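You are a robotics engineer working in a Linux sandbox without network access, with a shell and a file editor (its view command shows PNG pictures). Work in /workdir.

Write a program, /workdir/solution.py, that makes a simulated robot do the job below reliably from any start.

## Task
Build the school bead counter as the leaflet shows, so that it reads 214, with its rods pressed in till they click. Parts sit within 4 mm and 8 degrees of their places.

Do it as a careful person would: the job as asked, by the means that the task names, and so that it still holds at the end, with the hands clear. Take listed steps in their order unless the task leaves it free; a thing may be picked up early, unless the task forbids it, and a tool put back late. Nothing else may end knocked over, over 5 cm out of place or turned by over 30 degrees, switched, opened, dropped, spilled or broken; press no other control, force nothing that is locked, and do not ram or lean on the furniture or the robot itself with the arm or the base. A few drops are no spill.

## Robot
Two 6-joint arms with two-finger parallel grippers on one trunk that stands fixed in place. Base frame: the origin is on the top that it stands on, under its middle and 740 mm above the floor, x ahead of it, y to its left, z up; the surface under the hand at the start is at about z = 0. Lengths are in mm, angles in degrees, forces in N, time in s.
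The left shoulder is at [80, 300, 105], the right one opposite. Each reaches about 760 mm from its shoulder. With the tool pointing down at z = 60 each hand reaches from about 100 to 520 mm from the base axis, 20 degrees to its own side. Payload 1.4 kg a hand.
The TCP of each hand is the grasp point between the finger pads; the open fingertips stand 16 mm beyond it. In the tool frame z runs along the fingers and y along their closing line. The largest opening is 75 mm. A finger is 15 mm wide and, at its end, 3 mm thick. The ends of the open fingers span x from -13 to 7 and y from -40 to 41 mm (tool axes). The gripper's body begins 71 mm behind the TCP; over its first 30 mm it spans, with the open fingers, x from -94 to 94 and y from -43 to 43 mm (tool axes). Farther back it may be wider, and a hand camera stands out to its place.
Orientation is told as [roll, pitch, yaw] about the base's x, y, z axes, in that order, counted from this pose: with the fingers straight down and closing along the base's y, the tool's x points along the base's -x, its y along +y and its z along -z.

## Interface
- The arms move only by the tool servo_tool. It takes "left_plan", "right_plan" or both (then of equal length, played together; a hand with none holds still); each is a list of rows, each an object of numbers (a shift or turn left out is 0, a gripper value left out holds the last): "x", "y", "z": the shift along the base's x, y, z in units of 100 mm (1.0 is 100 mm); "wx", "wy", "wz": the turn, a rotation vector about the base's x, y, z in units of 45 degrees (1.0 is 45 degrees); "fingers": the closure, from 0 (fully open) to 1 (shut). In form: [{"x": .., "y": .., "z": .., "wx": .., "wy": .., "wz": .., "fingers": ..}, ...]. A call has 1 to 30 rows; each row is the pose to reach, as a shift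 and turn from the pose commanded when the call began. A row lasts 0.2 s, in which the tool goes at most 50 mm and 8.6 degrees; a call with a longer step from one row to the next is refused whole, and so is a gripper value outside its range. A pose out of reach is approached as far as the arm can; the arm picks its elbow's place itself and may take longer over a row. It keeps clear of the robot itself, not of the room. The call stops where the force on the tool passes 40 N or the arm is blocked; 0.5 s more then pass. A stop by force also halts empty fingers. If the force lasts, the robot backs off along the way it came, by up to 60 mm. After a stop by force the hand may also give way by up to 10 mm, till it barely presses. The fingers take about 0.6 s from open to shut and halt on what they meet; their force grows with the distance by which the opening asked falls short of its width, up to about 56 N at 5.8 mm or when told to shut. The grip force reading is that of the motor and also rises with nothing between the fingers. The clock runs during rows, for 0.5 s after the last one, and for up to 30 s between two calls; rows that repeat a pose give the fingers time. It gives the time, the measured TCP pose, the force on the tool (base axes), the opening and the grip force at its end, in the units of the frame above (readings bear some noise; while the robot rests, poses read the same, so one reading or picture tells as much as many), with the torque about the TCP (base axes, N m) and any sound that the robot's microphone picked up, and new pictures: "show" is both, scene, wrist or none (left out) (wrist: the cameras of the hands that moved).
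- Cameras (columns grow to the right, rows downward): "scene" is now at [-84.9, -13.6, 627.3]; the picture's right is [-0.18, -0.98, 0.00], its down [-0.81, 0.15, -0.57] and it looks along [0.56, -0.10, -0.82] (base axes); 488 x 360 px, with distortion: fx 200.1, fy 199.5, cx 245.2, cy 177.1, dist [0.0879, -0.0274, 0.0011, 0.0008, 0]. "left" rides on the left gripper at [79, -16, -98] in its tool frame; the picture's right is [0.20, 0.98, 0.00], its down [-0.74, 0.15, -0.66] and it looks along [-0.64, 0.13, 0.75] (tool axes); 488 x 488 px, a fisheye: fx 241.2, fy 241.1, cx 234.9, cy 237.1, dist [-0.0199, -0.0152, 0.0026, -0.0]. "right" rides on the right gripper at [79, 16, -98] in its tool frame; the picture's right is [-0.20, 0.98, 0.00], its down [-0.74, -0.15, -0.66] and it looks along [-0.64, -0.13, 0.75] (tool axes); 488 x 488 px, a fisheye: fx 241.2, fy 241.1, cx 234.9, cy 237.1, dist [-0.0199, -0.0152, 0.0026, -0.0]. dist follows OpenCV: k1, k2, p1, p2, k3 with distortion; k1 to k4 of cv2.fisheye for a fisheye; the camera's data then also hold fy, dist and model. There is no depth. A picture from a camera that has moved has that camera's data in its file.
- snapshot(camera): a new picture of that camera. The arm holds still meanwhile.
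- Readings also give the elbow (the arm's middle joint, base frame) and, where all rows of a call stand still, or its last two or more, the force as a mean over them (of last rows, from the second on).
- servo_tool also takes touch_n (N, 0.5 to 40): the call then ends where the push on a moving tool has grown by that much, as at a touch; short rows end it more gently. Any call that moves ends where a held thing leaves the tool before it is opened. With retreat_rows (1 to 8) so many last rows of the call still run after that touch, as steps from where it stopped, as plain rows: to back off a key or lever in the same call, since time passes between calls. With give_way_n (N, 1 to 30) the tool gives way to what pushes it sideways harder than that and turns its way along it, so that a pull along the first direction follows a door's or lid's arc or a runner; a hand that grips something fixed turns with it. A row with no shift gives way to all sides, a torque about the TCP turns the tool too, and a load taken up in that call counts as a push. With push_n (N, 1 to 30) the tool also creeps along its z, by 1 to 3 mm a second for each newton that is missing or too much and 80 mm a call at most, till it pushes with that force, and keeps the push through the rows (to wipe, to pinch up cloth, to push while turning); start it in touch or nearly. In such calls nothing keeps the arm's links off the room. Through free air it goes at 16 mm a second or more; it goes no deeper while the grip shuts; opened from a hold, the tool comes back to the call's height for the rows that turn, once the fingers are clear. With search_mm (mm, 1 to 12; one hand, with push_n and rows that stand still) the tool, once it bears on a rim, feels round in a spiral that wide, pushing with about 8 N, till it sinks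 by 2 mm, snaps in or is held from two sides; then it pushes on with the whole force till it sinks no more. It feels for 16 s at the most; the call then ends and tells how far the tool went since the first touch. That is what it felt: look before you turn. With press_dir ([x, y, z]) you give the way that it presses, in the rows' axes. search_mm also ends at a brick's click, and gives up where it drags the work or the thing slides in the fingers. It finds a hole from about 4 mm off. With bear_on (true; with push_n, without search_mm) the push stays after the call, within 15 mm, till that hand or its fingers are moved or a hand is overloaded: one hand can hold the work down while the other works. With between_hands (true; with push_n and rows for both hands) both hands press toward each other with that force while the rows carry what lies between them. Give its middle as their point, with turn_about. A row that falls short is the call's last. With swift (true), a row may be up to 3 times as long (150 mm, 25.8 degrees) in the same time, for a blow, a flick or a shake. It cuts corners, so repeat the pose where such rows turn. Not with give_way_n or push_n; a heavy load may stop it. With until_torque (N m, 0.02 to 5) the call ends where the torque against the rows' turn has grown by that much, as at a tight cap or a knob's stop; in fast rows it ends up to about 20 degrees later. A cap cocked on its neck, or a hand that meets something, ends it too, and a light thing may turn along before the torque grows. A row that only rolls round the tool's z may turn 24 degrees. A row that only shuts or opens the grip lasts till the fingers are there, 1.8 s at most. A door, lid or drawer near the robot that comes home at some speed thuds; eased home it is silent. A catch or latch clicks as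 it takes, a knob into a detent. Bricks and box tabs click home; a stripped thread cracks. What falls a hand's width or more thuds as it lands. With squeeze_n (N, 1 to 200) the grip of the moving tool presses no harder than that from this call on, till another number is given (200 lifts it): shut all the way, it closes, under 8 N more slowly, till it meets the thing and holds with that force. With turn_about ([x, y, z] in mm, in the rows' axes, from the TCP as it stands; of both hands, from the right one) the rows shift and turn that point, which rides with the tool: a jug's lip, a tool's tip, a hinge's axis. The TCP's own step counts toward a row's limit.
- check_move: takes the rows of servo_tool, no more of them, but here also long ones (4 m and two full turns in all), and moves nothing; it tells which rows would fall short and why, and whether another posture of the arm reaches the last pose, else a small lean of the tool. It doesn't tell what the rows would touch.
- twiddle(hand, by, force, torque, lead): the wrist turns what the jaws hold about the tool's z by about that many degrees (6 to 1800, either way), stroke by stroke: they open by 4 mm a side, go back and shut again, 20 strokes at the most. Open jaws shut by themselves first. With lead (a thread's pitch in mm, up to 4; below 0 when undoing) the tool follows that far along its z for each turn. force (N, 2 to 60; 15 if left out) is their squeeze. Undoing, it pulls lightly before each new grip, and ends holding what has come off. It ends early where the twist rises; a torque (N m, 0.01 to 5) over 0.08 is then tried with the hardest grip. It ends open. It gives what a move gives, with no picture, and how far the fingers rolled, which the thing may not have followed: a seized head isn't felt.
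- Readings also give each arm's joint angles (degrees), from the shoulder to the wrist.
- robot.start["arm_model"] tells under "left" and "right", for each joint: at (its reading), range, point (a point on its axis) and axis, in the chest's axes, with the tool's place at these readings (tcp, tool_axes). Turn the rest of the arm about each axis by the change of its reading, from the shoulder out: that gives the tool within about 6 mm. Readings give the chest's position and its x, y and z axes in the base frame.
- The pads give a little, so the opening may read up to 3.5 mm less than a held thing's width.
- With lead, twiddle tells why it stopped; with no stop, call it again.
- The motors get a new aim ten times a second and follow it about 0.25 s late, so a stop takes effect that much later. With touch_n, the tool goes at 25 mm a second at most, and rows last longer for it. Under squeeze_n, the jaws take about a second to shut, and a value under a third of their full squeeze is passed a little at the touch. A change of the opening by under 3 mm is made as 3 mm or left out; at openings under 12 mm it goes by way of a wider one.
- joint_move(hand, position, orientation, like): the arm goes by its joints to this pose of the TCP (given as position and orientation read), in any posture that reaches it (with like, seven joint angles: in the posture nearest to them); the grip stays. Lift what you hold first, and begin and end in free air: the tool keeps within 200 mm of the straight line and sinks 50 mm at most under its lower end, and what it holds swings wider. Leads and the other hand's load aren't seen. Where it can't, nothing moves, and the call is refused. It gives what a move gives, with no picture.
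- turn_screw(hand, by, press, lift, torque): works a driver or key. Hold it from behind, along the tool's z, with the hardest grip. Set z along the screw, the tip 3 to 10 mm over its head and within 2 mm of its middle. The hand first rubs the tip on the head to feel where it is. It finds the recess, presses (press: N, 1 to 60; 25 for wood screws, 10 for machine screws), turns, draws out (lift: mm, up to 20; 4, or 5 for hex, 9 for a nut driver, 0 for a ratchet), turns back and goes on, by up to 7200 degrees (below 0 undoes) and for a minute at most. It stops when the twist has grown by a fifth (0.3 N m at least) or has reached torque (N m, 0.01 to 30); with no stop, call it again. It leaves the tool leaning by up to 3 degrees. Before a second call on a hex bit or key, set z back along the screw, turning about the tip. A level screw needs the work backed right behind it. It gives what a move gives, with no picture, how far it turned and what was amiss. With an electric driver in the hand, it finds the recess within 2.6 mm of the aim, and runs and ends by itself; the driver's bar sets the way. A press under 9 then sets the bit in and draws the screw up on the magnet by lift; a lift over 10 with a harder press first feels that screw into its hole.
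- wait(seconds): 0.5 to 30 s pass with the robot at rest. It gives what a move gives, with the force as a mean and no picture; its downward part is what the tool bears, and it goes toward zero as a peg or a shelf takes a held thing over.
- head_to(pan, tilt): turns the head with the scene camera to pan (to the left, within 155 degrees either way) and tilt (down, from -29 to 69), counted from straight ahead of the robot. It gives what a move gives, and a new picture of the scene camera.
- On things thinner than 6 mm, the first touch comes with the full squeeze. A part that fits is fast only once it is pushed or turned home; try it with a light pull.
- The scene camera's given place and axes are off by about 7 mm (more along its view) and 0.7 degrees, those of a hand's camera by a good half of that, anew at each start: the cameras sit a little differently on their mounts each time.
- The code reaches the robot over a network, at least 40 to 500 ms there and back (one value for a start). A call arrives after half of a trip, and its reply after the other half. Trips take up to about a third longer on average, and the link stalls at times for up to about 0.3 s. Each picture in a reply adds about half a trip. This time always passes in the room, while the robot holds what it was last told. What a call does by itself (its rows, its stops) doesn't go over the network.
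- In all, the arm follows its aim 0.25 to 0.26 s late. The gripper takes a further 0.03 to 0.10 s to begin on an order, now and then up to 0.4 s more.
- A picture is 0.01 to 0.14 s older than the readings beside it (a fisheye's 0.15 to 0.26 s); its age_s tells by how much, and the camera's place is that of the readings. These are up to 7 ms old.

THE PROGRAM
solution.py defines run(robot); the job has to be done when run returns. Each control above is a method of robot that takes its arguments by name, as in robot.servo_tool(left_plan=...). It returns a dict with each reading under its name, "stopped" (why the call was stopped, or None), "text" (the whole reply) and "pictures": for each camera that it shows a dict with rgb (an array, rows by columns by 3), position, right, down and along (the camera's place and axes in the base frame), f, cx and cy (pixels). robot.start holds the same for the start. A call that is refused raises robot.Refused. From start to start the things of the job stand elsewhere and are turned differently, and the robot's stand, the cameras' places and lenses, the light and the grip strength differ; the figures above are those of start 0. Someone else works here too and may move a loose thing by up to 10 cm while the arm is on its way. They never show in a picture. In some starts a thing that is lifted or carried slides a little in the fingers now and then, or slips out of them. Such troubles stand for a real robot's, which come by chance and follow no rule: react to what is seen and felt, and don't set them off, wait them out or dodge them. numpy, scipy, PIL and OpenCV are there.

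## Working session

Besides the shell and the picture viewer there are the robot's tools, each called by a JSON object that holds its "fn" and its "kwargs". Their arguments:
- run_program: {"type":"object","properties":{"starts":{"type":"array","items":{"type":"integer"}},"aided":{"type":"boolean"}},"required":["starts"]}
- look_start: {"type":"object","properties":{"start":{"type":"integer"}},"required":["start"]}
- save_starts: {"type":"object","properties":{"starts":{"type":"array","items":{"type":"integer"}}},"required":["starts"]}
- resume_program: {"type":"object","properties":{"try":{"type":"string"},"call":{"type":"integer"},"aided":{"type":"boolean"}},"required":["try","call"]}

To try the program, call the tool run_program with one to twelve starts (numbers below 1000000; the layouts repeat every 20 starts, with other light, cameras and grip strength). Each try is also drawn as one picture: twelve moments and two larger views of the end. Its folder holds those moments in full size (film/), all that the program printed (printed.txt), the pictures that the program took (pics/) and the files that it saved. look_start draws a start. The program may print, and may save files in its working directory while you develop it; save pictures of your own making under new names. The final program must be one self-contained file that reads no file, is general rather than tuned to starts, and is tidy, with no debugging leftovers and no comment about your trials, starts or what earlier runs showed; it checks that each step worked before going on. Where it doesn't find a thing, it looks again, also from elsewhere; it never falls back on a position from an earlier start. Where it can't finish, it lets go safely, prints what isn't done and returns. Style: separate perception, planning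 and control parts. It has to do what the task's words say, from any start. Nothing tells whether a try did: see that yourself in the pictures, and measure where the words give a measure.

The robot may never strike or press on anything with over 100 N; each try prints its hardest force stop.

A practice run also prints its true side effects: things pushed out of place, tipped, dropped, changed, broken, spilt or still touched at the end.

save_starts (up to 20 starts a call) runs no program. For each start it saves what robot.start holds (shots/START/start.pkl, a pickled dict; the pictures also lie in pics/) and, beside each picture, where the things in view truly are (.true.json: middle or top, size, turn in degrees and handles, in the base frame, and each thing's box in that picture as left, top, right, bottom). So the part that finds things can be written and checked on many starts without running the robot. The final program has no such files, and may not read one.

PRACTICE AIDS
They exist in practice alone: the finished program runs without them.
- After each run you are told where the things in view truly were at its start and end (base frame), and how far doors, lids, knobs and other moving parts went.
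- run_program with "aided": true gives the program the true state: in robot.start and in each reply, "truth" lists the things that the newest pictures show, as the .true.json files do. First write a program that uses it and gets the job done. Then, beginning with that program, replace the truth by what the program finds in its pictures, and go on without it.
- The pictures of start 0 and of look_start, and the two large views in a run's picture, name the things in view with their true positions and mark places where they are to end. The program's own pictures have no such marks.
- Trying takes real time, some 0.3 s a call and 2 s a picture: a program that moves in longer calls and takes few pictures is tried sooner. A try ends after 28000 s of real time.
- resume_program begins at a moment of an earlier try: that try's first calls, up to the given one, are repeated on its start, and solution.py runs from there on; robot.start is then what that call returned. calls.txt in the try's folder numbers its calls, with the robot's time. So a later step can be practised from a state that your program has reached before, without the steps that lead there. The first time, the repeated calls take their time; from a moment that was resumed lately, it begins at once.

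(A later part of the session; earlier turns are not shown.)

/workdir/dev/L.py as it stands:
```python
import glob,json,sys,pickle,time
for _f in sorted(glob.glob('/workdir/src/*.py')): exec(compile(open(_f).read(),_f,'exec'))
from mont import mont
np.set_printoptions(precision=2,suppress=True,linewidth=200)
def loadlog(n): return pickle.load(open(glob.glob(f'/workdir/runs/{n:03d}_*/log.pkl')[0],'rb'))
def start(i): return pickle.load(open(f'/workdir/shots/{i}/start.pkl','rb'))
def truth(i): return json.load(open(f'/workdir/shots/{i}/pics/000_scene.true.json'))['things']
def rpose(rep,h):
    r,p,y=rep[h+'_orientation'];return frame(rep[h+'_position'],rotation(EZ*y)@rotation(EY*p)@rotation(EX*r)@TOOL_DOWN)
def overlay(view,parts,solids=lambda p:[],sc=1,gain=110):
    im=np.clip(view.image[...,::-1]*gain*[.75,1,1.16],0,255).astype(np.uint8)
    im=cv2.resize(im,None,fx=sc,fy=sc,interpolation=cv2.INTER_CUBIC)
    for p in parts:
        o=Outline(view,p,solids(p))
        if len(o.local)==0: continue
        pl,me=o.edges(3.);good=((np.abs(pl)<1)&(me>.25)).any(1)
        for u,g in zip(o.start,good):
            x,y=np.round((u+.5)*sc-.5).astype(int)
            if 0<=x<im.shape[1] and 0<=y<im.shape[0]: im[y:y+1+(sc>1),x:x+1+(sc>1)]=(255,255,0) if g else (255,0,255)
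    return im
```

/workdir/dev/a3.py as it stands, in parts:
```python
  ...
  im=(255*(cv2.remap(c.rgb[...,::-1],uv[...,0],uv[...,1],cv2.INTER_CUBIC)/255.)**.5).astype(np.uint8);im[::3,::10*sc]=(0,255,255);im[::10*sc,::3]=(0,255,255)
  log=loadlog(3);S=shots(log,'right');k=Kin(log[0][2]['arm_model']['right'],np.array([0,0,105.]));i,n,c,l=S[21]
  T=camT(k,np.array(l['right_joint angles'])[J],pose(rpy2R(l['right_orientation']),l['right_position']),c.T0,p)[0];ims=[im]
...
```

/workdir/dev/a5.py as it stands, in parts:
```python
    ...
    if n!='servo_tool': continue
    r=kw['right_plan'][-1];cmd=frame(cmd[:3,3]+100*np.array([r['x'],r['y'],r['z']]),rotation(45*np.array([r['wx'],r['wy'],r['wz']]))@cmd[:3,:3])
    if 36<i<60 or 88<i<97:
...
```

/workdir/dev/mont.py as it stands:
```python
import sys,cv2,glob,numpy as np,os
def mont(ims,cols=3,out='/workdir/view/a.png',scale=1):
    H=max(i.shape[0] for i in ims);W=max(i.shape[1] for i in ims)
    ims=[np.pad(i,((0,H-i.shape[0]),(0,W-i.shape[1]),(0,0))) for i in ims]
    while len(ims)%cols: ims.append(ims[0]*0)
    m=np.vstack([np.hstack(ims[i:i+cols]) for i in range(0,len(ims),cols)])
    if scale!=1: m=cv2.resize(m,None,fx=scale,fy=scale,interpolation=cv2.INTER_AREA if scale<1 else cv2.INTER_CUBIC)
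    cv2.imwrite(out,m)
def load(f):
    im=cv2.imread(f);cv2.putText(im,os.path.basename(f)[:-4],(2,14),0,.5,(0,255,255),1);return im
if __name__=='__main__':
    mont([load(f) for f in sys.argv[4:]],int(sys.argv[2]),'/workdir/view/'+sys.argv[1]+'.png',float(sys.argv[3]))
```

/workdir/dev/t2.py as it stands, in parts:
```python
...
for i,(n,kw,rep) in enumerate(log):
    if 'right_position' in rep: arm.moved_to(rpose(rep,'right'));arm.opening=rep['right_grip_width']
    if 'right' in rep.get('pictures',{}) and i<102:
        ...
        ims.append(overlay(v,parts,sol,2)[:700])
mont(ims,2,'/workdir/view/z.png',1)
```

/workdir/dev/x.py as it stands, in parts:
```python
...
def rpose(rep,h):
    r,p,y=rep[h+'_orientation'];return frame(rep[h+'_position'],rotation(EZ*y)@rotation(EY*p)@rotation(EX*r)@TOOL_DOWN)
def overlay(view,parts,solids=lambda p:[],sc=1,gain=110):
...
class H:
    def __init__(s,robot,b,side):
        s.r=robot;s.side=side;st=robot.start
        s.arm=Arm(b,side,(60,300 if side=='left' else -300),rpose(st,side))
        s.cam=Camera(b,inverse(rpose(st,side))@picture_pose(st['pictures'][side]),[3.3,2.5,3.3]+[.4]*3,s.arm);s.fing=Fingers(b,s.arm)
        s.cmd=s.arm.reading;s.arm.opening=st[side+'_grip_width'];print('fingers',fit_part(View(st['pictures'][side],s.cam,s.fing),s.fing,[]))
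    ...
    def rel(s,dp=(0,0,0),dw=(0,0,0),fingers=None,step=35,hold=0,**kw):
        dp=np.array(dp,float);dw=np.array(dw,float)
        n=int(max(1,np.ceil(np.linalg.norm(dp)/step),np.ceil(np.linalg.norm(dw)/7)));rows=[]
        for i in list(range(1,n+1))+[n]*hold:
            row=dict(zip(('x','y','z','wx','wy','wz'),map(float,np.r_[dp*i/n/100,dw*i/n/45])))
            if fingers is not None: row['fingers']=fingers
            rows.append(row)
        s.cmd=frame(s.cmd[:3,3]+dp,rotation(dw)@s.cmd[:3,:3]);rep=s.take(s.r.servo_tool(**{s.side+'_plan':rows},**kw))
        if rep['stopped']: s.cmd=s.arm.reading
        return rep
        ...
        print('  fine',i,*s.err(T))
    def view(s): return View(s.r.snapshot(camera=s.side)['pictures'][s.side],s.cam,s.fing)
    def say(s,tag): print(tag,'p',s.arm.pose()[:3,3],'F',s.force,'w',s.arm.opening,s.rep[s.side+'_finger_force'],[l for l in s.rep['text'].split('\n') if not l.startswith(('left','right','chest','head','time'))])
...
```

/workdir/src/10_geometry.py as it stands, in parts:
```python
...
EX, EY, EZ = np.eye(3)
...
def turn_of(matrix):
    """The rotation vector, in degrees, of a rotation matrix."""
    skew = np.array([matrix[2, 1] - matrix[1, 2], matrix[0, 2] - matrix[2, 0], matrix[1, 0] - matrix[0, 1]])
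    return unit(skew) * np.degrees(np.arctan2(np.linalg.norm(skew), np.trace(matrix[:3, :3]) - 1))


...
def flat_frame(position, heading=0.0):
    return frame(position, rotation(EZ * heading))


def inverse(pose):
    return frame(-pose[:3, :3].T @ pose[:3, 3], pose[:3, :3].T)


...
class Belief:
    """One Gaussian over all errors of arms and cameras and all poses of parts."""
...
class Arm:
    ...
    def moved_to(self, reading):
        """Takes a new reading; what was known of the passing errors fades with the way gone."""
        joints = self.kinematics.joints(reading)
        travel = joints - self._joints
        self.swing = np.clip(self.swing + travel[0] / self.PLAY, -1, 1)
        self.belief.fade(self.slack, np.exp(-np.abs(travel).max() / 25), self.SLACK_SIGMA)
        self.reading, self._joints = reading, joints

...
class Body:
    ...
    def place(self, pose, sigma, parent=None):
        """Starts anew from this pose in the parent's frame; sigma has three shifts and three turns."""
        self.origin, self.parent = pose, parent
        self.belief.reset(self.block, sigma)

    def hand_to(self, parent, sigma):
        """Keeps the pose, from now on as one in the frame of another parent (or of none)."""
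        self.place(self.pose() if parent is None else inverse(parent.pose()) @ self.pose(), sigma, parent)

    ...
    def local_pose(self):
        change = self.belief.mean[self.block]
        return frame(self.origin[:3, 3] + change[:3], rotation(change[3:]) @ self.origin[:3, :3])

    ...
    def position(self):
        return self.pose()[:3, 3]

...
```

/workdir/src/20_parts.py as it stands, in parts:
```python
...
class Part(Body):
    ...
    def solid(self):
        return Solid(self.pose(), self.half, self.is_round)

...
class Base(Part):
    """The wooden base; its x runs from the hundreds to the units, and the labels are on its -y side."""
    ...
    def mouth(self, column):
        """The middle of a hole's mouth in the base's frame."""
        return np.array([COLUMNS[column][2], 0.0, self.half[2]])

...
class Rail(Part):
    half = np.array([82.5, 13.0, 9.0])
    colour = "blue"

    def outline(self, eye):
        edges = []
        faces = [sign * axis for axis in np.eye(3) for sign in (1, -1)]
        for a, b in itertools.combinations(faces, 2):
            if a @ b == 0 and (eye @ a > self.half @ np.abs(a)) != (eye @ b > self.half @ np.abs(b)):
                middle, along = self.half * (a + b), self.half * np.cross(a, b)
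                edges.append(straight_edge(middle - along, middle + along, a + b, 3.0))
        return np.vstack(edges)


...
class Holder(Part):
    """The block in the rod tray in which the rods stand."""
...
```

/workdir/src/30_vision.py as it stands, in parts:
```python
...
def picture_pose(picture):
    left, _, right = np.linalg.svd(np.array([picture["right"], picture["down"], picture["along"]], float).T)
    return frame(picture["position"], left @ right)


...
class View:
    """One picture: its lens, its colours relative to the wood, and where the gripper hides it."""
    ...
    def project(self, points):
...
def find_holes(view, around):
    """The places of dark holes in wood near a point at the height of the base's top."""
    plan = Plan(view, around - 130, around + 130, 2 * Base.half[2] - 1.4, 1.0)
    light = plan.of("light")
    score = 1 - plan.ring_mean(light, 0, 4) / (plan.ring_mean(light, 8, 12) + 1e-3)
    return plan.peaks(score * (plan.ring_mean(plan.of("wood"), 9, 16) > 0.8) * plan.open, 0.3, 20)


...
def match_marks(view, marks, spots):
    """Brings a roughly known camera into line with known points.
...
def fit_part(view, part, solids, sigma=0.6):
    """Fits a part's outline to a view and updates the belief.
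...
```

View /workdir/view/a.png

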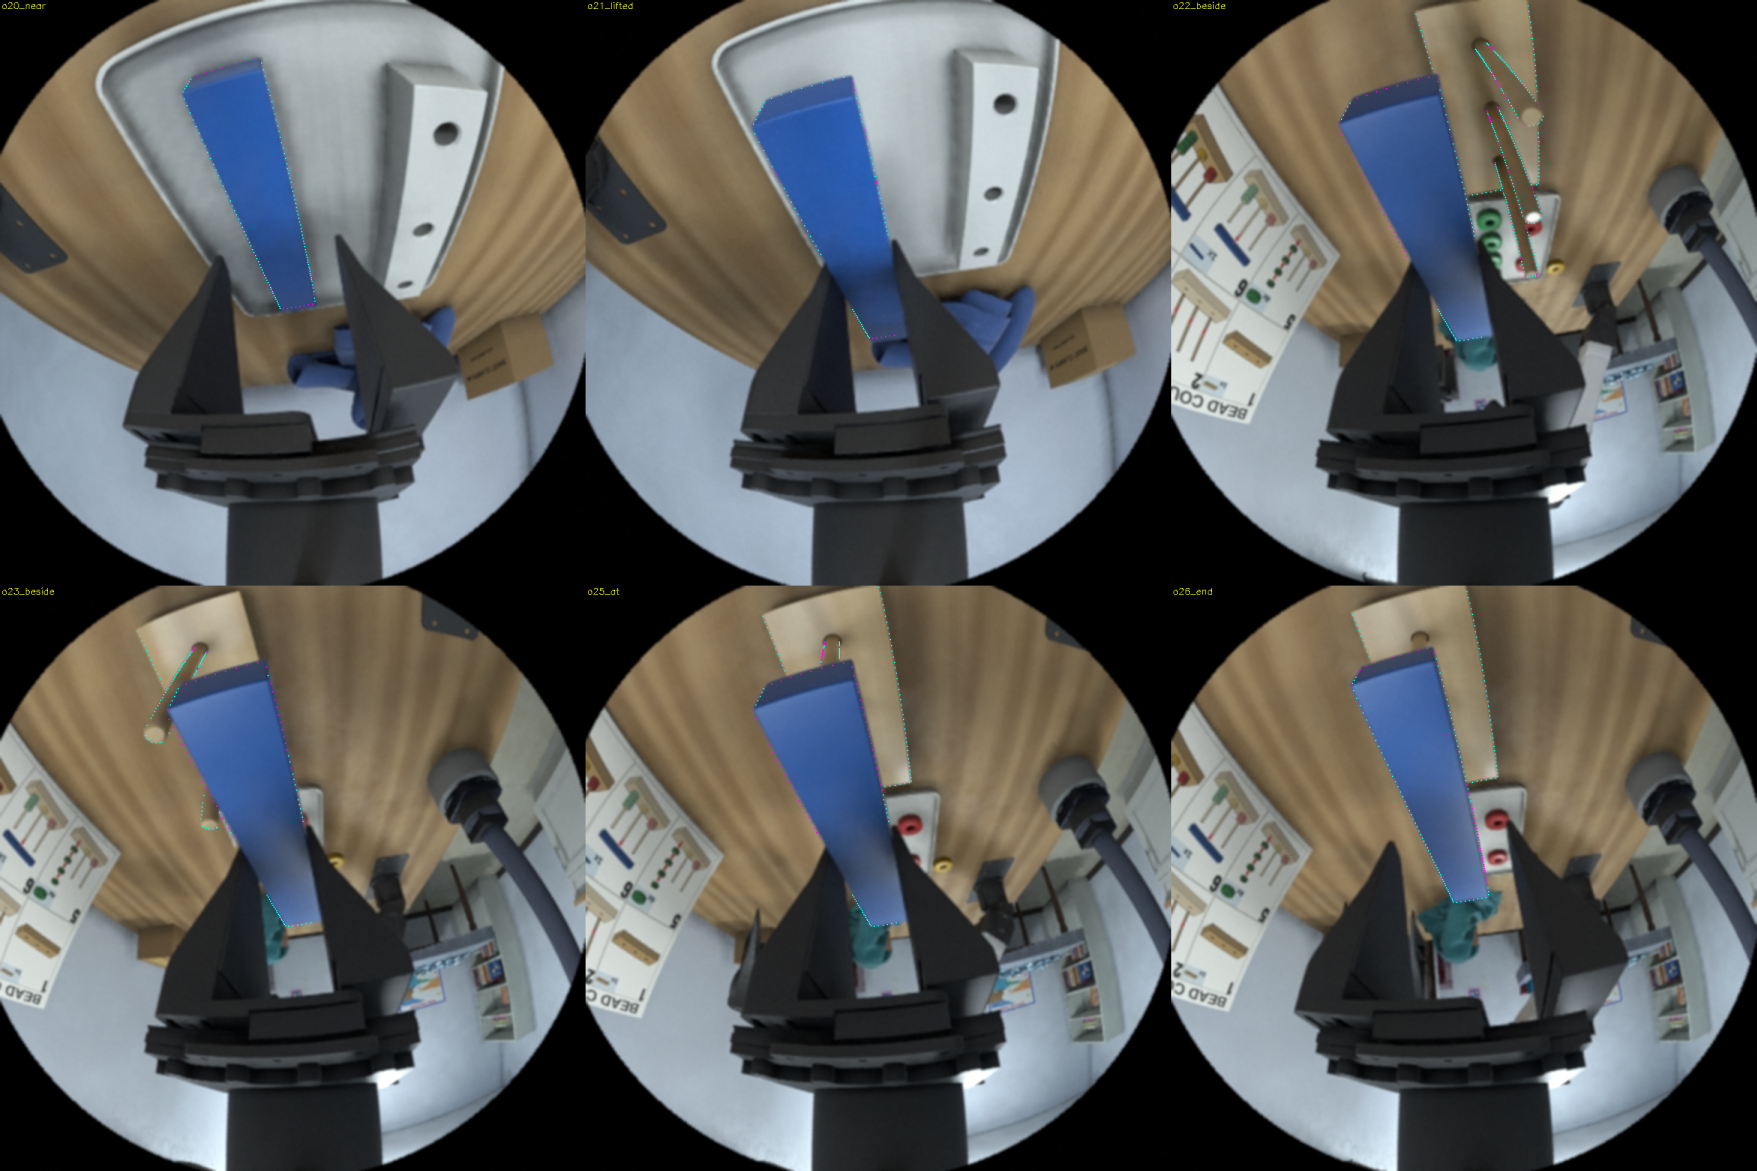

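```bash
cd /workdir; python3 - <<'EOF'
f='/workdir/src/20_parts.py';s=open(f).read()
s=s.replace("""    colour = "blue"

    def outline""","""    colour = "blue"
    ROUNDING = 0.5

    def outline""").replace("middle, along = self.half * (a + b), self.half * np.cross(a, b)","middle, along = (self.half - self.ROUNDING) * (a + b), self.half * np.cross(a, b)")
open(f,'w').write(s)
EOF
cd dev; cat > t6.py <<'EOF'
from L import *
import os,io,contextlib
exec(open('x.py').read());exec(open('e5.py').read());os.makedirs('/tmp/o',exist_ok=True);os.chdir('/tmp/o')
class Replay:
    Refused=Exception
    def __init__(s,n): s.log_=loadlog(n);s.start=s.log_[0][2];s.i=0
    def __getattr__(s,name):
        def call(**kw): s.i+=1;assert s.log_[s.i][0]==name,(s.i,name);return s.log_[s.i][2]
        return call
def fine(s,T,tol=0,n=0):
    r=s.r._r
    while r.log_[r.i+1][0]=='servo_tool' and len(r.log_[r.i+1][1].get('right_plan',[]))<=3 and 'fingers' not in r.log_[r.i+1][1]['right_plan'][0] and abs(r.log_[r.i+1][1]['right_plan'][-1]['z']+.025)>1e-9: s.rel()
# simple replay: walk the log and refit by hand
log=loadlog(7);st=log[0][2]
class Rb: start=st
def go(rounding,rr):
    Rail.ROUNDING=rounding;b=Belief()
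    with contextlib.redirect_stdout(io.StringIO()): R=H(Rb,b,'right')
    snaps=[i for i,(n,kw,rep) in enumerate(log) if n=='snapshot' and kw['camera']=='right']
    base=Base(b,flat_frame([282,-141,15],-87),[.3,.3,0,0,0,.3]);rail=Rail(b,flat_frame([244,-398,13],-88),[1,1,0,0,0,.5]);holder=Holder(b,flat_frame([316,-395,17],-88),[1,1,.3,0,0,.5])
    held=False;out=[];mount=inverse(rpose(st,'right'))@picture_pose(st['pictures']['right']);D=[]
    for i,(n,kw,rep) in enumerate(log):
        if 'right_position' in rep:
            R.arm.moved_to(rpose(rep,'right'));R.arm.opening=rep['right_grip_width']
            if 24<R.arm.opening<27 and not held: held=True;rail.hand_to(R.arm,[1.5,.5,1.5,.7,2,.7]);org=rail.origin
        if i in snaps:
            T=picture_pose(rep['pictures']['right'])@inverse(mount);D.append(np.r_[T[:3,3]-R.arm.reading[:3,3],turn_of(T[:3,:3]@R.arm.reading[:3,:3].T)])
            v=View(rep['pictures']['right'],R.cam,R.fing);k=snaps.index(i)+1
            if k==1: match_marks(v,[('hole',base,base.mouth(j)-1.4*EZ) for j in range(3)],[('hole',v.project(q)) for q in find_holes(v,base.position())])
            if k>2: base.rods=[1,1,1]
            fit_part(v,base,[rail.solid()]);fit_part(v,holder,[rail.solid()])
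            if held: rail.place(org,[1.5,.5,1.5,.7,2,.7],R.arm)
            if k in(3,4,19,20,21,22,23,24,25):
                r=fit_part(v,rail,[]);print(k,r,round(rail.support,2),rail.local_pose()[:3,3],rail.local_pose()[:3,2]*57.3)
                if k in(20,24): out.append(overlay(v,[rail],sc=3)[100:950,350:1000])
    return out,np.abs(D).max(0)
ims=[]
for r in(.3,.6,.9):
    print(r);o,D=go(r,5);ims+=o
print(D);mont(ims[::2]+ims[1::2],3,'/workdir/view/z.png',.8)
EOF
python3 t6.py
```

```text
0.3
3 True 0.96 [ 243.6 -398.5   13. ] [ 0.   0.  57.3]
4 True 0.97 [ 243.6 -397.8   13. ] [ 0.   0.  57.3]
19 True 0.83 [ 243.5 -397.6   13. ] [ 0.   0.  57.3]
20 True 0.67 [ 243.5 -397.6   13. ] [ 0.   0.  57.3]
21 True 0.88 [-2.1 -0.7 11.1] [-20.   -0.1 -53.7]
22 True 0.95 [-1.9 -0.2 11.2] [-19.1  -0.2 -54. ]
23 True 0.84 [-2.3 -0.8 12.5] [-18.6  -0.  -54.2]
24 True 0.86 [-1.7  0.1 10.3] [-19.6  -0.2 -53.8]
25 True 0.86 [-1.6  0.  10.2] [-19.6  -0.2 -53.8]
0.6
3 True 0.94 [ 243.8 -398.7   13. ] [ 0.   0.  57.3]
4 True 0.93 [ 243.8 -397.9   13. ] [ 0.   0.  57.3]
19 True 0.89 [ 243.7 -397.7   13. ] [ 0.   0.  57.3]
20 True 0.91 [ 243.6 -397.9   13. ] [ 0.   0.  57.3]
21 True 0.89 [-1.7 -0.5  9.4] [-20.3  -0.3 -53.6]
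22 True 0.92 [-1.5 -0.   9.7] [-19.5  -0.4 -53.9]
23 True 0.79 [-1.9 -0.6 11. ] [-18.9  -0.1 -54.1]
24 True 0.9 [-1.3  0.2  8.8] [-20.   -0.3 -53.7]
25 True 0.87 [-1.3  0.1  8.9] [-19.9  -0.3 -53.7]
0.9
3 True 0.93 [ 244.  -398.9   13. ] [ 0.   0.  57.3]
4 True 0.89 [ 244.  -397.9   13. ] [ 0.   0.  57.3]
19 True 0.52 [ 243.9 -398.1   13. ] [ 0.   0.  57.3]
20 True 0.93 [ 243.9 -397.9   13. ] [ 0.   0.  57.3]
21 True 0.9 [-1.2 -0.2  7.4] [-20.8  -0.3 -53.4]
22 True 0.95 [-1.   0.1  8. ] [-19.9  -0.4 -53.7]
23 True 0.75 [-1.4 -0.5  9.4] [-19.3  -0.1 -53.9]
24 True 0.89 [-0.8  0.4  7.2] [-20.3  -0.5 -53.6]
25 True 0.88 [-0.8  0.3  7.2] [-20.4  -0.4 -53.6]
[0.6 0.4 0.5 0.1 0.1 0.1]
```

```bash
cd /workdir/dev; python3 - <<'EOF'
from L import *
log=loadlog(7)
for n,kw,rep in log:
    if 'snap' in rep.get('text','').replace('snapshot',''): print({k:v for k,v in rep.items() if k not in('truth','text')});break
s=start(3);print([k for k in s]);print(str(s['arm_model']['right'])[:400]);print({k:v for k,v in s['pictures']['right'].items() if k!='rgb'})
for i in range(20):
    T=truth(i);l=[t for t in T if 'leaflet' in t['name']][0]
    mx=max(t['centre'][0] for t in T if 'bead' in t['name'] and 'leaflet' not in t['name'] or 'rod' in t['name'])
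    print(i,l['centre'],l['size'],l['yaw'],mx,start(i)['chest position'],end=' | ' if i%2==0 else '\n')
EOF
```

```text
{'stopped': None, 'time_s': 32.1, 'left_position': [397.5, 295.8, 109.7], 'left_orientation': [-0.5, 1.1, 0.0], 'left_contact_force': [-0.2, 0.4, -0.4], 'left_torque': [-0.04, 0.02, -0.01], 'left_grip_width': 75.0, 'left_finger_force': 0.2, 'left_joint angles': [0.4, 25.5, 0.0, 76.9, 78.7, 89.5, 0.4], 'left_elbow': [193.8, 298.9, 343.2], 'right_position': [275.0, -69.6, 129.9], 'right_orientation': [3.5, -15.4, 8.2], 'right_contact_force': [-0.9, -0.1, 15.2], 'right_torque': [-0.02, 0.03, 0.04], 'right_grip_width': 8.7, 'right_finger_force': 51.2, 'right_joint angles': [45.7, 3.7, 0.0, 99.0, 62.9, 96.4, 36.2], 'right_elbow': [86.0, -273.0, 367.9], "right joints allow a turn about the tool's z of": [80.0, -160.0], 'chest position': [-0.1, -0.1, 105.0], 'chest axes': [[1.0, 0.0, 0.0001], [0.0, 1.0, 0.0], [-0.0001, 0.0, 1.0]], 'head pan, tilt': [-22.7, 60.6], 'heard': 'snap', 'pictures': {}}
['stopped', 'text', 'time_s', 'left_position', 'left_orientation', 'left_contact_force', 'left_torque', 'left_grip_width', 'left_finger_force', 'left_joint angles', 'left_elbow', 'right_position', 'right_orientation', 'right_contact_force', 'right_torque', 'right_grip_width', 'right_finger_force', 'right_joint angles', 'right_elbow', 'chest position', 'chest axes', 'head pan, tilt', 'pictures', 'arm_model']
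{'at': [0.36, 26.82, 0.0, 71.72, 83.45, 89.49, 0.22], 'range': [[-148.0, 173.0], [-88.0, 118.0], [0.0, 0.0], [2.0, 175.0], [-88.0, 88.0], [2.0, 178.0], [-118.0, 118.0]], 'point': [[60.0, -300.0, -40.9], [80.0, -299.8, 0.0], [80.0, -299.8, 0.0], [199.1, -299.1, 235.6], [450.3, -297.5, 258.6], [487.2, -297.3, 183.2], [446.5, -297.2, 149.3]], 'axis': [[0.0, 0.0, 1.0], [-0.0064, 1.0, 0.0], [0.0, 0.0, 
{'position': array([ 323. , -281. ,  225.7]), 'right': array([0.2 , 0.98, 0.  ]), 'down': array([ 0.76, -0.16,  0.63]), 'along': array([ 0.62, -0.12, -0.78]), 'f': 241.2, 'cx': 234.9, 'cy': 237.1, 'fy': 241.1, 'dist': array([-0.02, -0.02,  0.  , -0.  ]), 'model': 'fisheye', 'age_s': 0.184}Traceback (most recent call last):
  File "<stdin>", line 7, in <module>
IndexError: list index out of range
```

```bash
cd /workdir; cat src/10_geometry.py; cat src/20_parts.py
```

```text
"""Builds the school bead counter so that it reads 214.

The program has four parts:
  models      the arms' kinematics and errors, and the shapes of the parts;
  perception  finds the parts and fits their outlines, which also calibrates arms and cameras;
  planning    chooses grips and ways that are within reach and clear of other things;
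  control     moves the hands and runs the leaflet's steps, checking each one.
Lengths are in mm, angles in degrees, forces in N; poses are 4 x 4 matrices.
"""
import itertools

import cv2
import numpy as np
from scipy import ndimage

# ======================================================================================
# Geometry
# ======================================================================================

EX, EY, EZ = np.eye(3)
TOOL_DOWN = np.diag([-1.0, 1.0, -1.0])


def unit(v):
    return v / (np.linalg.norm(v, axis=-1, keepdims=True) + 1e-12)


def wrap(angle):
    return (angle + 180.0) % 360.0 - 180.0


def rotation(turn):
    """The rotation matrix of a rotation vector in degrees."""
    return cv2.Rodrigues(np.radians(np.asarray(turn, float)))[0]


def turn_of(matrix):
    """The rotation vector, in degrees, of a rotation matrix."""
    skew = np.array([matrix[2, 1] - matrix[1, 2], matrix[0, 2] - matrix[2, 0], matrix[1, 0] - matrix[0, 1]])
    return unit(skew) * np.degrees(np.arctan2(np.linalg.norm(skew), np.trace(matrix[:3, :3]) - 1))


def turn_between(a, b):
    """The shortest rotation vector that takes direction a to direction b."""
    axis = np.cross(a, b)
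    return unit(axis) * np.degrees(np.arctan2(np.linalg.norm(axis), np.dot(a, b)))


def frame(position=(0, 0, 0), axes=np.eye(3)):
    pose = np.eye(4)
    pose[:3, :3], pose[:3, 3] = axes, position
    return pose


def flat_frame(position, heading=0.0):
    return frame(position, rotation(EZ * heading))


def inverse(pose):
    return frame(-pose[:3, :3].T @ pose[:3, 3], pose[:3, :3].T)


def apply(pose, points):
    return np.asarray(points, float) @ pose[:3, :3].T + pose[:3, 3]


def shifted(pose, shift):
    return frame(pose[:3, 3] + shift, pose[:3, :3])


def bearing(v):
    return np.degrees(np.arctan2(v[1], v[0]))


def direction(heading):
    return rotation(EZ * heading) @ EX


def attitude(heading, lean):
    """Tool axes with a level closing line and the fingers leaning from straight down toward heading."""
    return rotation(EZ * heading) @ rotation(-EY * lean) @ TOOL_DOWN


def ring(radius, z, count):
    angles = np.linspace(0, 2 * np.pi, count, endpoint=False)
    return np.c_[radius * np.cos(angles), radius * np.sin(angles), np.full(count, float(z))]


def shift_twists(axes):
    """The twists (6 x n, about the base frame's origin) of 1 mm along each of the axes (n x 3)."""
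    return np.vstack([axes.T, np.zeros_like(axes.T)])


def turn_twists(axes, points):
    """The twists of one degree about each of the axes through the points."""
    return np.radians(np.vstack([np.cross(points, axes).T, axes.T]))


# ======================================================================================
# Models: what is believed about arms, cameras and parts
# ======================================================================================

class Belief:
    """One Gaussian over all errors of arms and cameras and all poses of parts."""

    def __init__(self):
        self.mean = np.zeros(0)
        self.cov = np.zeros((0, 0))

    def add(self, sigma):
        block = np.arange(len(sigma)) + len(self.mean)
        self.mean = np.pad(self.mean, (0, len(sigma)))
        self.cov = np.pad(self.cov, (0, len(sigma)))
        self.reset(block, sigma)
        return block

    def reset(self, block, sigma):
        self.fade(block, 0.0, sigma)

    def fade(self, block, keep, sigma):
        """Keeps only a share of what is known about a block and makes up the rest with sigma."""
        self.mean[block] *= keep
        self.cov[block, :] *= keep
        self.cov[:, block] *= keep
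        self.loosen(block, np.sqrt(1 - keep ** 2) * np.asarray(sigma))

    def loosen(self, block, sigma):
        self.cov[block, block] += np.square(sigma)

    def save(self):
        return self.mean.copy(), self.cov.copy()

    def restore(self, saved):
        self.mean, self.cov = saved[0].copy(), saved[1].copy()

    def correct(self, prior, jacobian, miss, weight):
        """One iteration of a Kalman update of the saved prior; miss is measured less predicted."""
        mean, cov = prior
        used = np.flatnonzero(np.abs(jacobian).sum(0))
        jacobian = jacobian[:, used]
        information = jacobian.T @ (jacobian * weight[:, None])
        pull = jacobian.T @ (weight * (miss + jacobian @ (self.mean - mean)[used]))
        gain = cov[:, used] @ np.linalg.inv(np.eye(len(used)) + information @ cov[np.ix_(used, used)])
        self.mean = mean + gain @ pull
        cov = cov - gain @ information @ cov[used, :]
        self.cov = (cov + cov.T) / 2


class Kinematics:
    """Closed-form kinematics of one arm: a turning foot, three pitch joints, a side joint and a roll."""
    SHOULDER = np.array([20.0, 0.0, 105.0])
    UPPER_ARM = np.array([0.0, 0.0, 264.0])
    FOREARM = np.array([-60.0, 0.0, 245.0])
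    WRIST = np.array([0.0, 0.0, 74.0])
    HAND = np.array([-44.0, 0.0, -165.5])
    LOW = np.array([-145.0, -88.0, 28.0, -88.0, -88.0, -118.0])
    HIGH = np.array([145.0, 118.0, 175.0, 88.0, 88.0, 118.0])

    def __init__(self, foot):
        self.foot = np.array([foot[0], foot[1], 0.0])

    def chain(self, joints):
        """The tool's pose, and a point on and the direction of each joint's axis."""
        yaw = rotation(EZ * joints[0])
        upper, fore, wrist = (yaw @ rotation(EY * pitch) for pitch in np.cumsum(joints[1:4]))
        shoulder = self.foot + yaw @ self.SHOULDER
        elbow = shoulder + upper @ self.UPPER_ARM
        knuckle = elbow + fore @ self.FOREARM
        centre = knuckle + wrist @ self.WRIST
        side = wrist @ TOOL_DOWN @ rotation(EX * joints[4])
        roll = side @ rotation(EZ * joints[5])
        points = np.array([self.foot, shoulder, elbow, knuckle, centre, centre])
        axes = np.array([EZ, yaw[:, 1], yaw[:, 1], yaw[:, 1], side[:, 0], side[:, 2]])
        return frame(centre + roll @ self.HAND, roll @ TOOL_DOWN), points, axes

    def joints(self, pose):
        """Joint angles for a pose; beyond the arm's reach the elbow comes out straight."""
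        roll = pose[:3, :3] @ TOOL_DOWN
        centre = pose[:3, 3] - roll @ self.HAND - self.foot
        yaw = bearing(centre)
        local = rotation(-EZ * yaw) @ roll
        pitch = np.degrees(np.arctan2(local[0, 2], local[2, 2]))
        span = rotation(-EZ * yaw) @ centre + rotation(EY * pitch) @ self.WRIST - self.SHOULDER
        upper, fore, reach = (np.linalg.norm(v) for v in (self.UPPER_ARM, self.FOREARM, span))
        bend = np.arccos(np.clip((reach ** 2 - upper ** 2 - fore ** 2) / (2 * upper * fore), -1, 1))
        lead = np.arctan2(fore * np.sin(bend), upper + fore * np.cos(bend))
        shoulder = np.degrees(np.arctan2(span[0], span[2]) - lead)
        elbow = np.degrees(bend - np.arctan2(self.FOREARM[0], self.FOREARM[2]))
        return np.array([yaw, shoulder, elbow, wrap(pitch + 180 - shoulder - elbow),
                         np.degrees(np.arcsin(np.clip(-local[1, 2], -1, 1))), bearing(local[1, 1::-1])])

    def margin(self, joints):
        """Degrees left to the nearest joint limit."""
        return min((joints - self.LOW).min(), (self.HIGH - joints).min())


class Arm:
    """Where a hand truly is, given its readings: joint offsets, sag, play and a constant shift."""
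    OFFSET_SIGMA = np.array([0.8, 1.2, 1.2, 3.0, 3.0, 2.5])
    SLACK_SIGMA = np.array([0.07, 0.07, 0.1, 0.15, 0.15, 0.15])
    SAG = np.array([0.1, 0.1, 0.3])
    SAG_SIGMA = np.array([0.08, 0.12, 0.3])
    LINK_WEIGHTS = np.array([14.0, 10.0, 13.0])
    PLAY = 0.13

    def __init__(self, belief, side, foot, reading):
        self.belief, self.side = belief, side
        self.kinematics = Kinematics(foot)
        self.foot = self.kinematics.foot
        self.offset = belief.add(self.OFFSET_SIGMA)
        self.slack = belief.add(self.SLACK_SIGMA)
        self.sag = belief.add(self.SAG_SIGMA)
        self.play = belief.add([0.08])
        self.shift = belief.add([12.0, 12.0, 8.0])
        self.reading = reading
        self.opening = 75.0
        self.swing = 0.0
        self._joints = self.kinematics.joints(reading)

    def moved_to(self, reading):
        """Takes a new reading; what was known of the passing errors fades with the way gone."""
        joints = self.kinematics.joints(reading)
        travel = joints - self._joints
        self.swing = np.clip(self.swing + travel[0] / self.PLAY, -1, 1)
        self.belief.fade(self.slack, np.exp(-np.abs(travel).max() / 25), self.SLACK_SIGMA)
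        self.reading, self._joints = reading, joints

    def _loads(self, joints):
        """Gravity's torque (N m) on the three pitch joints."""
        tool, points, axes = self.kinematics.chain(joints)
        out = np.cross(axes[1], EZ)
        reach = np.append(points[1:4] @ out, tool[:3, 3] @ out) / 1000
        middles = (reach[:-1] + reach[1:]) / 2
        return np.array([self.LINK_WEIGHTS[i:] @ (middles[i:] - reach[i]) for i in range(3)])

    def _joint_errors(self, joints):
        mean = self.belief.mean
        errors = mean[self.offset] + mean[self.slack]
        errors[0] -= (self.PLAY + mean[self.play][0]) * self.swing
        errors[1:4] += (self.SAG + mean[self.sag]) * self._loads(joints)
        return errors

    def pose(self):
        joints = self._joints + self._joint_errors(self._joints)
        return shifted(self.kinematics.chain(joints)[0], self.belief.mean[self.shift])

    def twists(self):
        """How the true pose changes with each entry of the belief."""
        _, points, axes = self.kinematics.chain(self._joints + self._joint_errors(self._joints))
        turns = turn_twists(axes, points + self.belief.mean[self.shift])
        twists = np.zeros((6, len(self.belief.mean)))
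        twists[:, self.offset] = twists[:, self.slack] = turns
        twists[:, self.sag] = turns[:, 1:4] * self._loads(self._joints)
        twists[:, self.play] = -turns[:, :1] * self.swing
        twists[:, self.shift] = shift_twists(np.eye(3))
        return twists

    def joints_for(self, pose):
        """The joint readings at which the hand truly has this pose."""
        joints = self.kinematics.joints(shifted(pose, -self.belief.mean[self.shift]))
        return joints - self._joint_errors(joints)

    def reading_for(self, pose):
        return self.kinematics.chain(self.joints_for(pose))[0]

    def margin(self, pose):
        """Degrees left to the nearest joint limit at this true pose."""
        true_joints = self.kinematics.joints(shifted(pose, -self.belief.mean[self.shift]))
        return self.kinematics.margin(true_joints - self._joint_errors(true_joints))


class Body:
    """A rigid thing whose pose, in its parent's frame or else the base frame, is part of the belief."""

    def __init__(self, belief, pose, sigma, parent=None):
        self.belief = belief
        self.block = belief.add(np.zeros(6))
        self.place(pose, sigma, parent)

    def place(self, pose, sigma, parent=None):
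        """Starts anew from this pose in the parent's frame; sigma has three shifts and three turns."""
        self.origin, self.parent = pose, parent
        self.belief.reset(self.block, sigma)

    def hand_to(self, parent, sigma):
        """Keeps the pose, from now on as one in the frame of another parent (or of none)."""
        self.place(self.pose() if parent is None else inverse(parent.pose()) @ self.pose(), sigma, parent)

    def loosen(self, sigma):
        self.belief.loosen(self.block, sigma)

    def local_pose(self):
        change = self.belief.mean[self.block]
        return frame(self.origin[:3, 3] + change[:3], rotation(change[3:]) @ self.origin[:3, :3])

    def pose(self):
        return self.local_pose() if self.parent is None else self.parent.pose() @ self.local_pose()

    def position(self):
        return self.pose()[:3, 3]

    def twists(self):
        if self.parent is None:
            axes, twists = np.eye(3), np.zeros((6, len(self.belief.mean)))
        else:
            axes, twists = self.parent.pose()[:3, :3].T, self.parent.twists()
        twists[:, self.block] = np.hstack([shift_twists(axes), turn_twists(axes, self.position())])
        return twists


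def straight_edge(start, end, outward, spacing, trim=2.0):
    """Outline samples along a straight edge: rows of point, tangent and outward direction."""
    start, end = np.asarray(start, float), np.asarray(end, float)
    along = unit(end - start)
    count = max(2, int(np.linalg.norm(end - start) / spacing))
    points = np.linspace(start + trim * along, end - trim * along, count)
    return np.stack(np.broadcast_arrays(points, along, np.asarray(outward, float)), axis=1)


def round_edge(centre, radius, count):
    """Outline samples round a level circle."""
    outward = ring(1, 0, count)
    return np.stack([centre + radius * outward, np.cross(EZ, outward), outward], axis=1)


def silhouette(cloud, eye, angles, first=EZ):
    """Outline samples of a convex cloud of points, at these angles from the direction first."""
    sight = unit(cloud.mean(0) - eye)
    across = unit(np.cross(sight, first + 1e-6))
    outward = np.outer(np.cos(np.radians(angles)), np.cross(across, sight)) + np.outer(np.sin(np.radians(angles)), across)
    rays = (cloud - eye) / ((cloud - eye) @ sight)[:, None]
    return np.stack([cloud[np.argmax(rays @ outward.T, axis=0)], np.cross(sight, outward), outward], axis=1)


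def top_edges(half, eye, spacing):
    """Outline samples of a box's top, without the edges whose side is seen as a mere sliver."""
    edges = []
    for out, along in ((EX, EY), (-EX, EY), (EY, EX), (-EY, EX)):
        middle = half * (out + EZ)
        if not -0.003 < 2 * half[2] * (eye - middle) @ out / np.sum((eye - middle) ** 2) < 0.014:
            edges.append(straight_edge(middle - half * along, middle + half * along, out, spacing))
    return edges


class Part(Body):
    """A body with a shape: a box or an upright cylinder about its own origin."""
    half = np.zeros(3)
    is_round = False
    colour = None
    least_support = 0.5

    def outline(self, eye):
        """Samples of the edges that show from eye, in the part's own frame."""
        raise NotImplementedError

    def solid(self):
        return Solid(self.pose(), self.half, self.is_round)

    def heading(self):
        return bearing(self.pose()[:3, 0])

    def tilt(self):
        return np.degrees(np.arccos(min(1.0, abs(self.pose()[2, 2]))))


class Solid:
    """A box or cylinder at a fixed pose, for tests of clearance and of sight."""

    def __init__(self, pose, half, is_round=False):
        self.pose, self.half, self.is_round = pose, np.asarray(half, float), is_round
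        self._inverse = inverse(pose)

    def distance(self, points):
        local = np.abs(apply(self._inverse, points))
        if self.is_round:
            beyond = np.stack([np.hypot(local[..., 0], local[..., 1]), local[..., 2]], -1) - self.half[1:]
        else:
            beyond = local - self.half
        return np.linalg.norm(np.maximum(beyond, 0), axis=-1) + np.minimum(beyond.max(-1), 0)

    def hides(self, eye, points, margin):
        """Which points lie behind or in this solid, widened sideways by margin, as seen from eye."""
        eye, points = apply(self._inverse, eye), apply(self._inverse, points)
        if self.is_round:
            facing = rotation(EZ * bearing(eye))
            eye, points = eye @ facing, points @ facing
        half, rays = self.half + margin * np.array([1, 1, 0.3]), points - eye + 1e-9
        near, far = (-half - eye) / rays, (half - eye) / rays
        enter, leave = np.minimum(near, far).max(-1), np.maximum(near, far).min(-1)
        return (enter < leave) & (enter < 1) & (leave > 0)


PITCH = 60.0
COLUMNS = (("red", 2, -PITCH), ("yellow", 1, 0.0), ("green", 4, PITCH))


class Base(Part):
    """The wooden base; its x runs from the hundreds to the units, and the labels are on its -y side."""
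    half = np.array([100.0, 40.0, 15.0])
    HOLE_DEPTH = 20.0

    def __init__(self, *args):
        super().__init__(*args)
        self.rods = [None, None, None]

    def mouth(self, column):
        """The middle of a hole's mouth in the base's frame."""
        return np.array([COLUMNS[column][2], 0.0, self.half[2]])

    def outline(self, eye):
        holes = [round_edge(self.mouth(i) - 1.4 * EZ, 5.4, 12) for i in range(3) if self.rods[i] is None]
        return np.vstack(top_edges(self.half, eye, 5.0) + holes)


class Rod(Part):
    half = np.array([5.0, 5.0, 75.0])
    is_round = True
    least_support = 0.45
    _END = np.vstack([ring(4.3, 75.0, 36), ring(5.0, 74.3, 36)])

    def outline(self, eye):
        facing = unit(eye * [1, 1, 0])
        sine = min(0.9, self.half[0] / np.hypot(*eye[:2]))
        edges = []
        for sign in (1, -1):
            out = facing * sine + sign * np.cross(EZ, facing) * np.sqrt(1 - sine ** 2)
            edges.append(straight_edge(5 * out - 74 * EZ, 5 * out + 74 * EZ, out, 3.0))
            edges.append(silhouette(sign * self._END, eye, np.linspace(-45, 45, 7), sign * EZ))
        return np.vstack(edges)


class Bead(Part):
    half = np.array([17.0, 17.0, 6.5])
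    is_round = True
    _HULL = np.vstack([ring(13.6 + 3.2 * np.cos(angle), sign * (3.3 + 3.2 * np.sin(angle)), 72)
                       for sign in (1, -1) for angle in np.linspace(0, np.pi / 2, 5)])

    def __init__(self, colour, *args):
        super().__init__(*args)
        self.colour = colour

    def outline(self, eye):
        return silhouette(self._HULL, eye, np.arange(0, 360, 7.5))


class Rail(Part):
    half = np.array([82.5, 13.0, 9.0])
    colour = "blue"
    ROUNDING = 0.5

    def outline(self, eye):
        edges = []
        faces = [sign * axis for axis in np.eye(3) for sign in (1, -1)]
        for a, b in itertools.combinations(faces, 2):
            if a @ b == 0 and (eye @ a > self.half @ np.abs(a)) != (eye @ b > self.half @ np.abs(b)):
                middle, along = (self.half - self.ROUNDING) * (a + b), self.half * np.cross(a, b)
                edges.append(straight_edge(middle - along, middle + along, a + b, 3.0))
        return np.vstack(edges)


class Tray(Part):
    """A white tray with a low rim."""
    FLOOR = 4.0
    colour = "white"

    def __init__(self, half, *args):
        super().__init__(*args)
        self.half = np.asarray(half)

    def outline(self, eye):
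        edges = []
        for out, along in ((EX, EY), (-EX, EY), (EY, EX), (-EY, EX)):
            middle = self.half * (out + EZ)
            if (eye - middle) @ out < 0.2 * eye[2]:
                edges.append(straight_edge(middle - self.half * along, middle + self.half * along, out, 8.0, 14.0))
        return np.vstack(edges)

    def rims(self):
        return [Solid(self.pose() @ frame((self.half - 2.0) * out), self.half * (1 - np.abs(out)) + 2.0 * np.abs(out))
                for out in (EX, -EX, EY, -EY)]


BEAD_TRAY = np.array([107.5, 65.0, 6.5])
ROD_TRAY = np.array([105.0, 77.5, 6.5])


class Holder(Part):
    """The block in the rod tray in which the rods stand."""
    half = np.array([75.0, 15.0, 13.0])
    OFF_MIDDLE = 40.0
    least_support = 0.35

    def outline(self, eye):
        return np.vstack(top_edges(self.half, eye, 5.0))


class Fingers(Part):
    """The two fingers of a hand, which show where its camera sits relative to them."""
    colour = "dark"
    FRONT = np.array([[5.0, 3.2, 16.0], [5.1, 7.9, -11.0], [5.2, 21.9, -45.0]])
    BACK = np.array([[-6.9, 0.1, 16.0], [-41.3, 1.9, -22.0]])

    def __init__(self, belief, arm):
        super().__init__(belief, np.eye(4), np.zeros(6), arm)

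    def _both(self, points):
        return [(points + EY * self.parent.opening / 2) * [1, sign, 1] for sign in (1, -1)]

    def outline(self, eye):
        edges = []
        for front, back in zip(self._both(self.FRONT), self._both(self.BACK)):
            out = EY * np.sign(front[0, 1])
            edges += [straight_edge(a, b, out, 2.0) for a, b in zip(front, front[1:])]
            edges.append(straight_edge(back[0], back[1], -out, 2.5, 4.0))
            edges.append(straight_edge(front[0] * [1, 0, 1] + back[0] * EY, front[0], EZ, 0.7, 0.6))
        return np.vstack(edges)

    def hulls(self):
        """Convex clouds of points that together cover the gripper, in the tool's frame."""
        levels = [np.array([[x, y, z] for x in (back, 5.5) for y in (0.0, thick)])
                  for z, back, thick in ((16.3, -7.3, 3.3), (-11.0, -32.0, 8.0), (-53.0, -72.0, 25.0), (-66.0, -88.0, 25.0))]
        pieces = [piece for a, b in zip(levels, levels[1:]) for piece in self._both(np.vstack([a, b]))]
        rack = np.array(list(itertools.product((-92.0, 7.0), (-42.0, 42.0), (-63.0, -92.0))))
        return pieces + [rack, np.array(list(itertools.product((-70.0, -15.0), (-30.0, 30.0), (-85.0, -170.0))))]
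```

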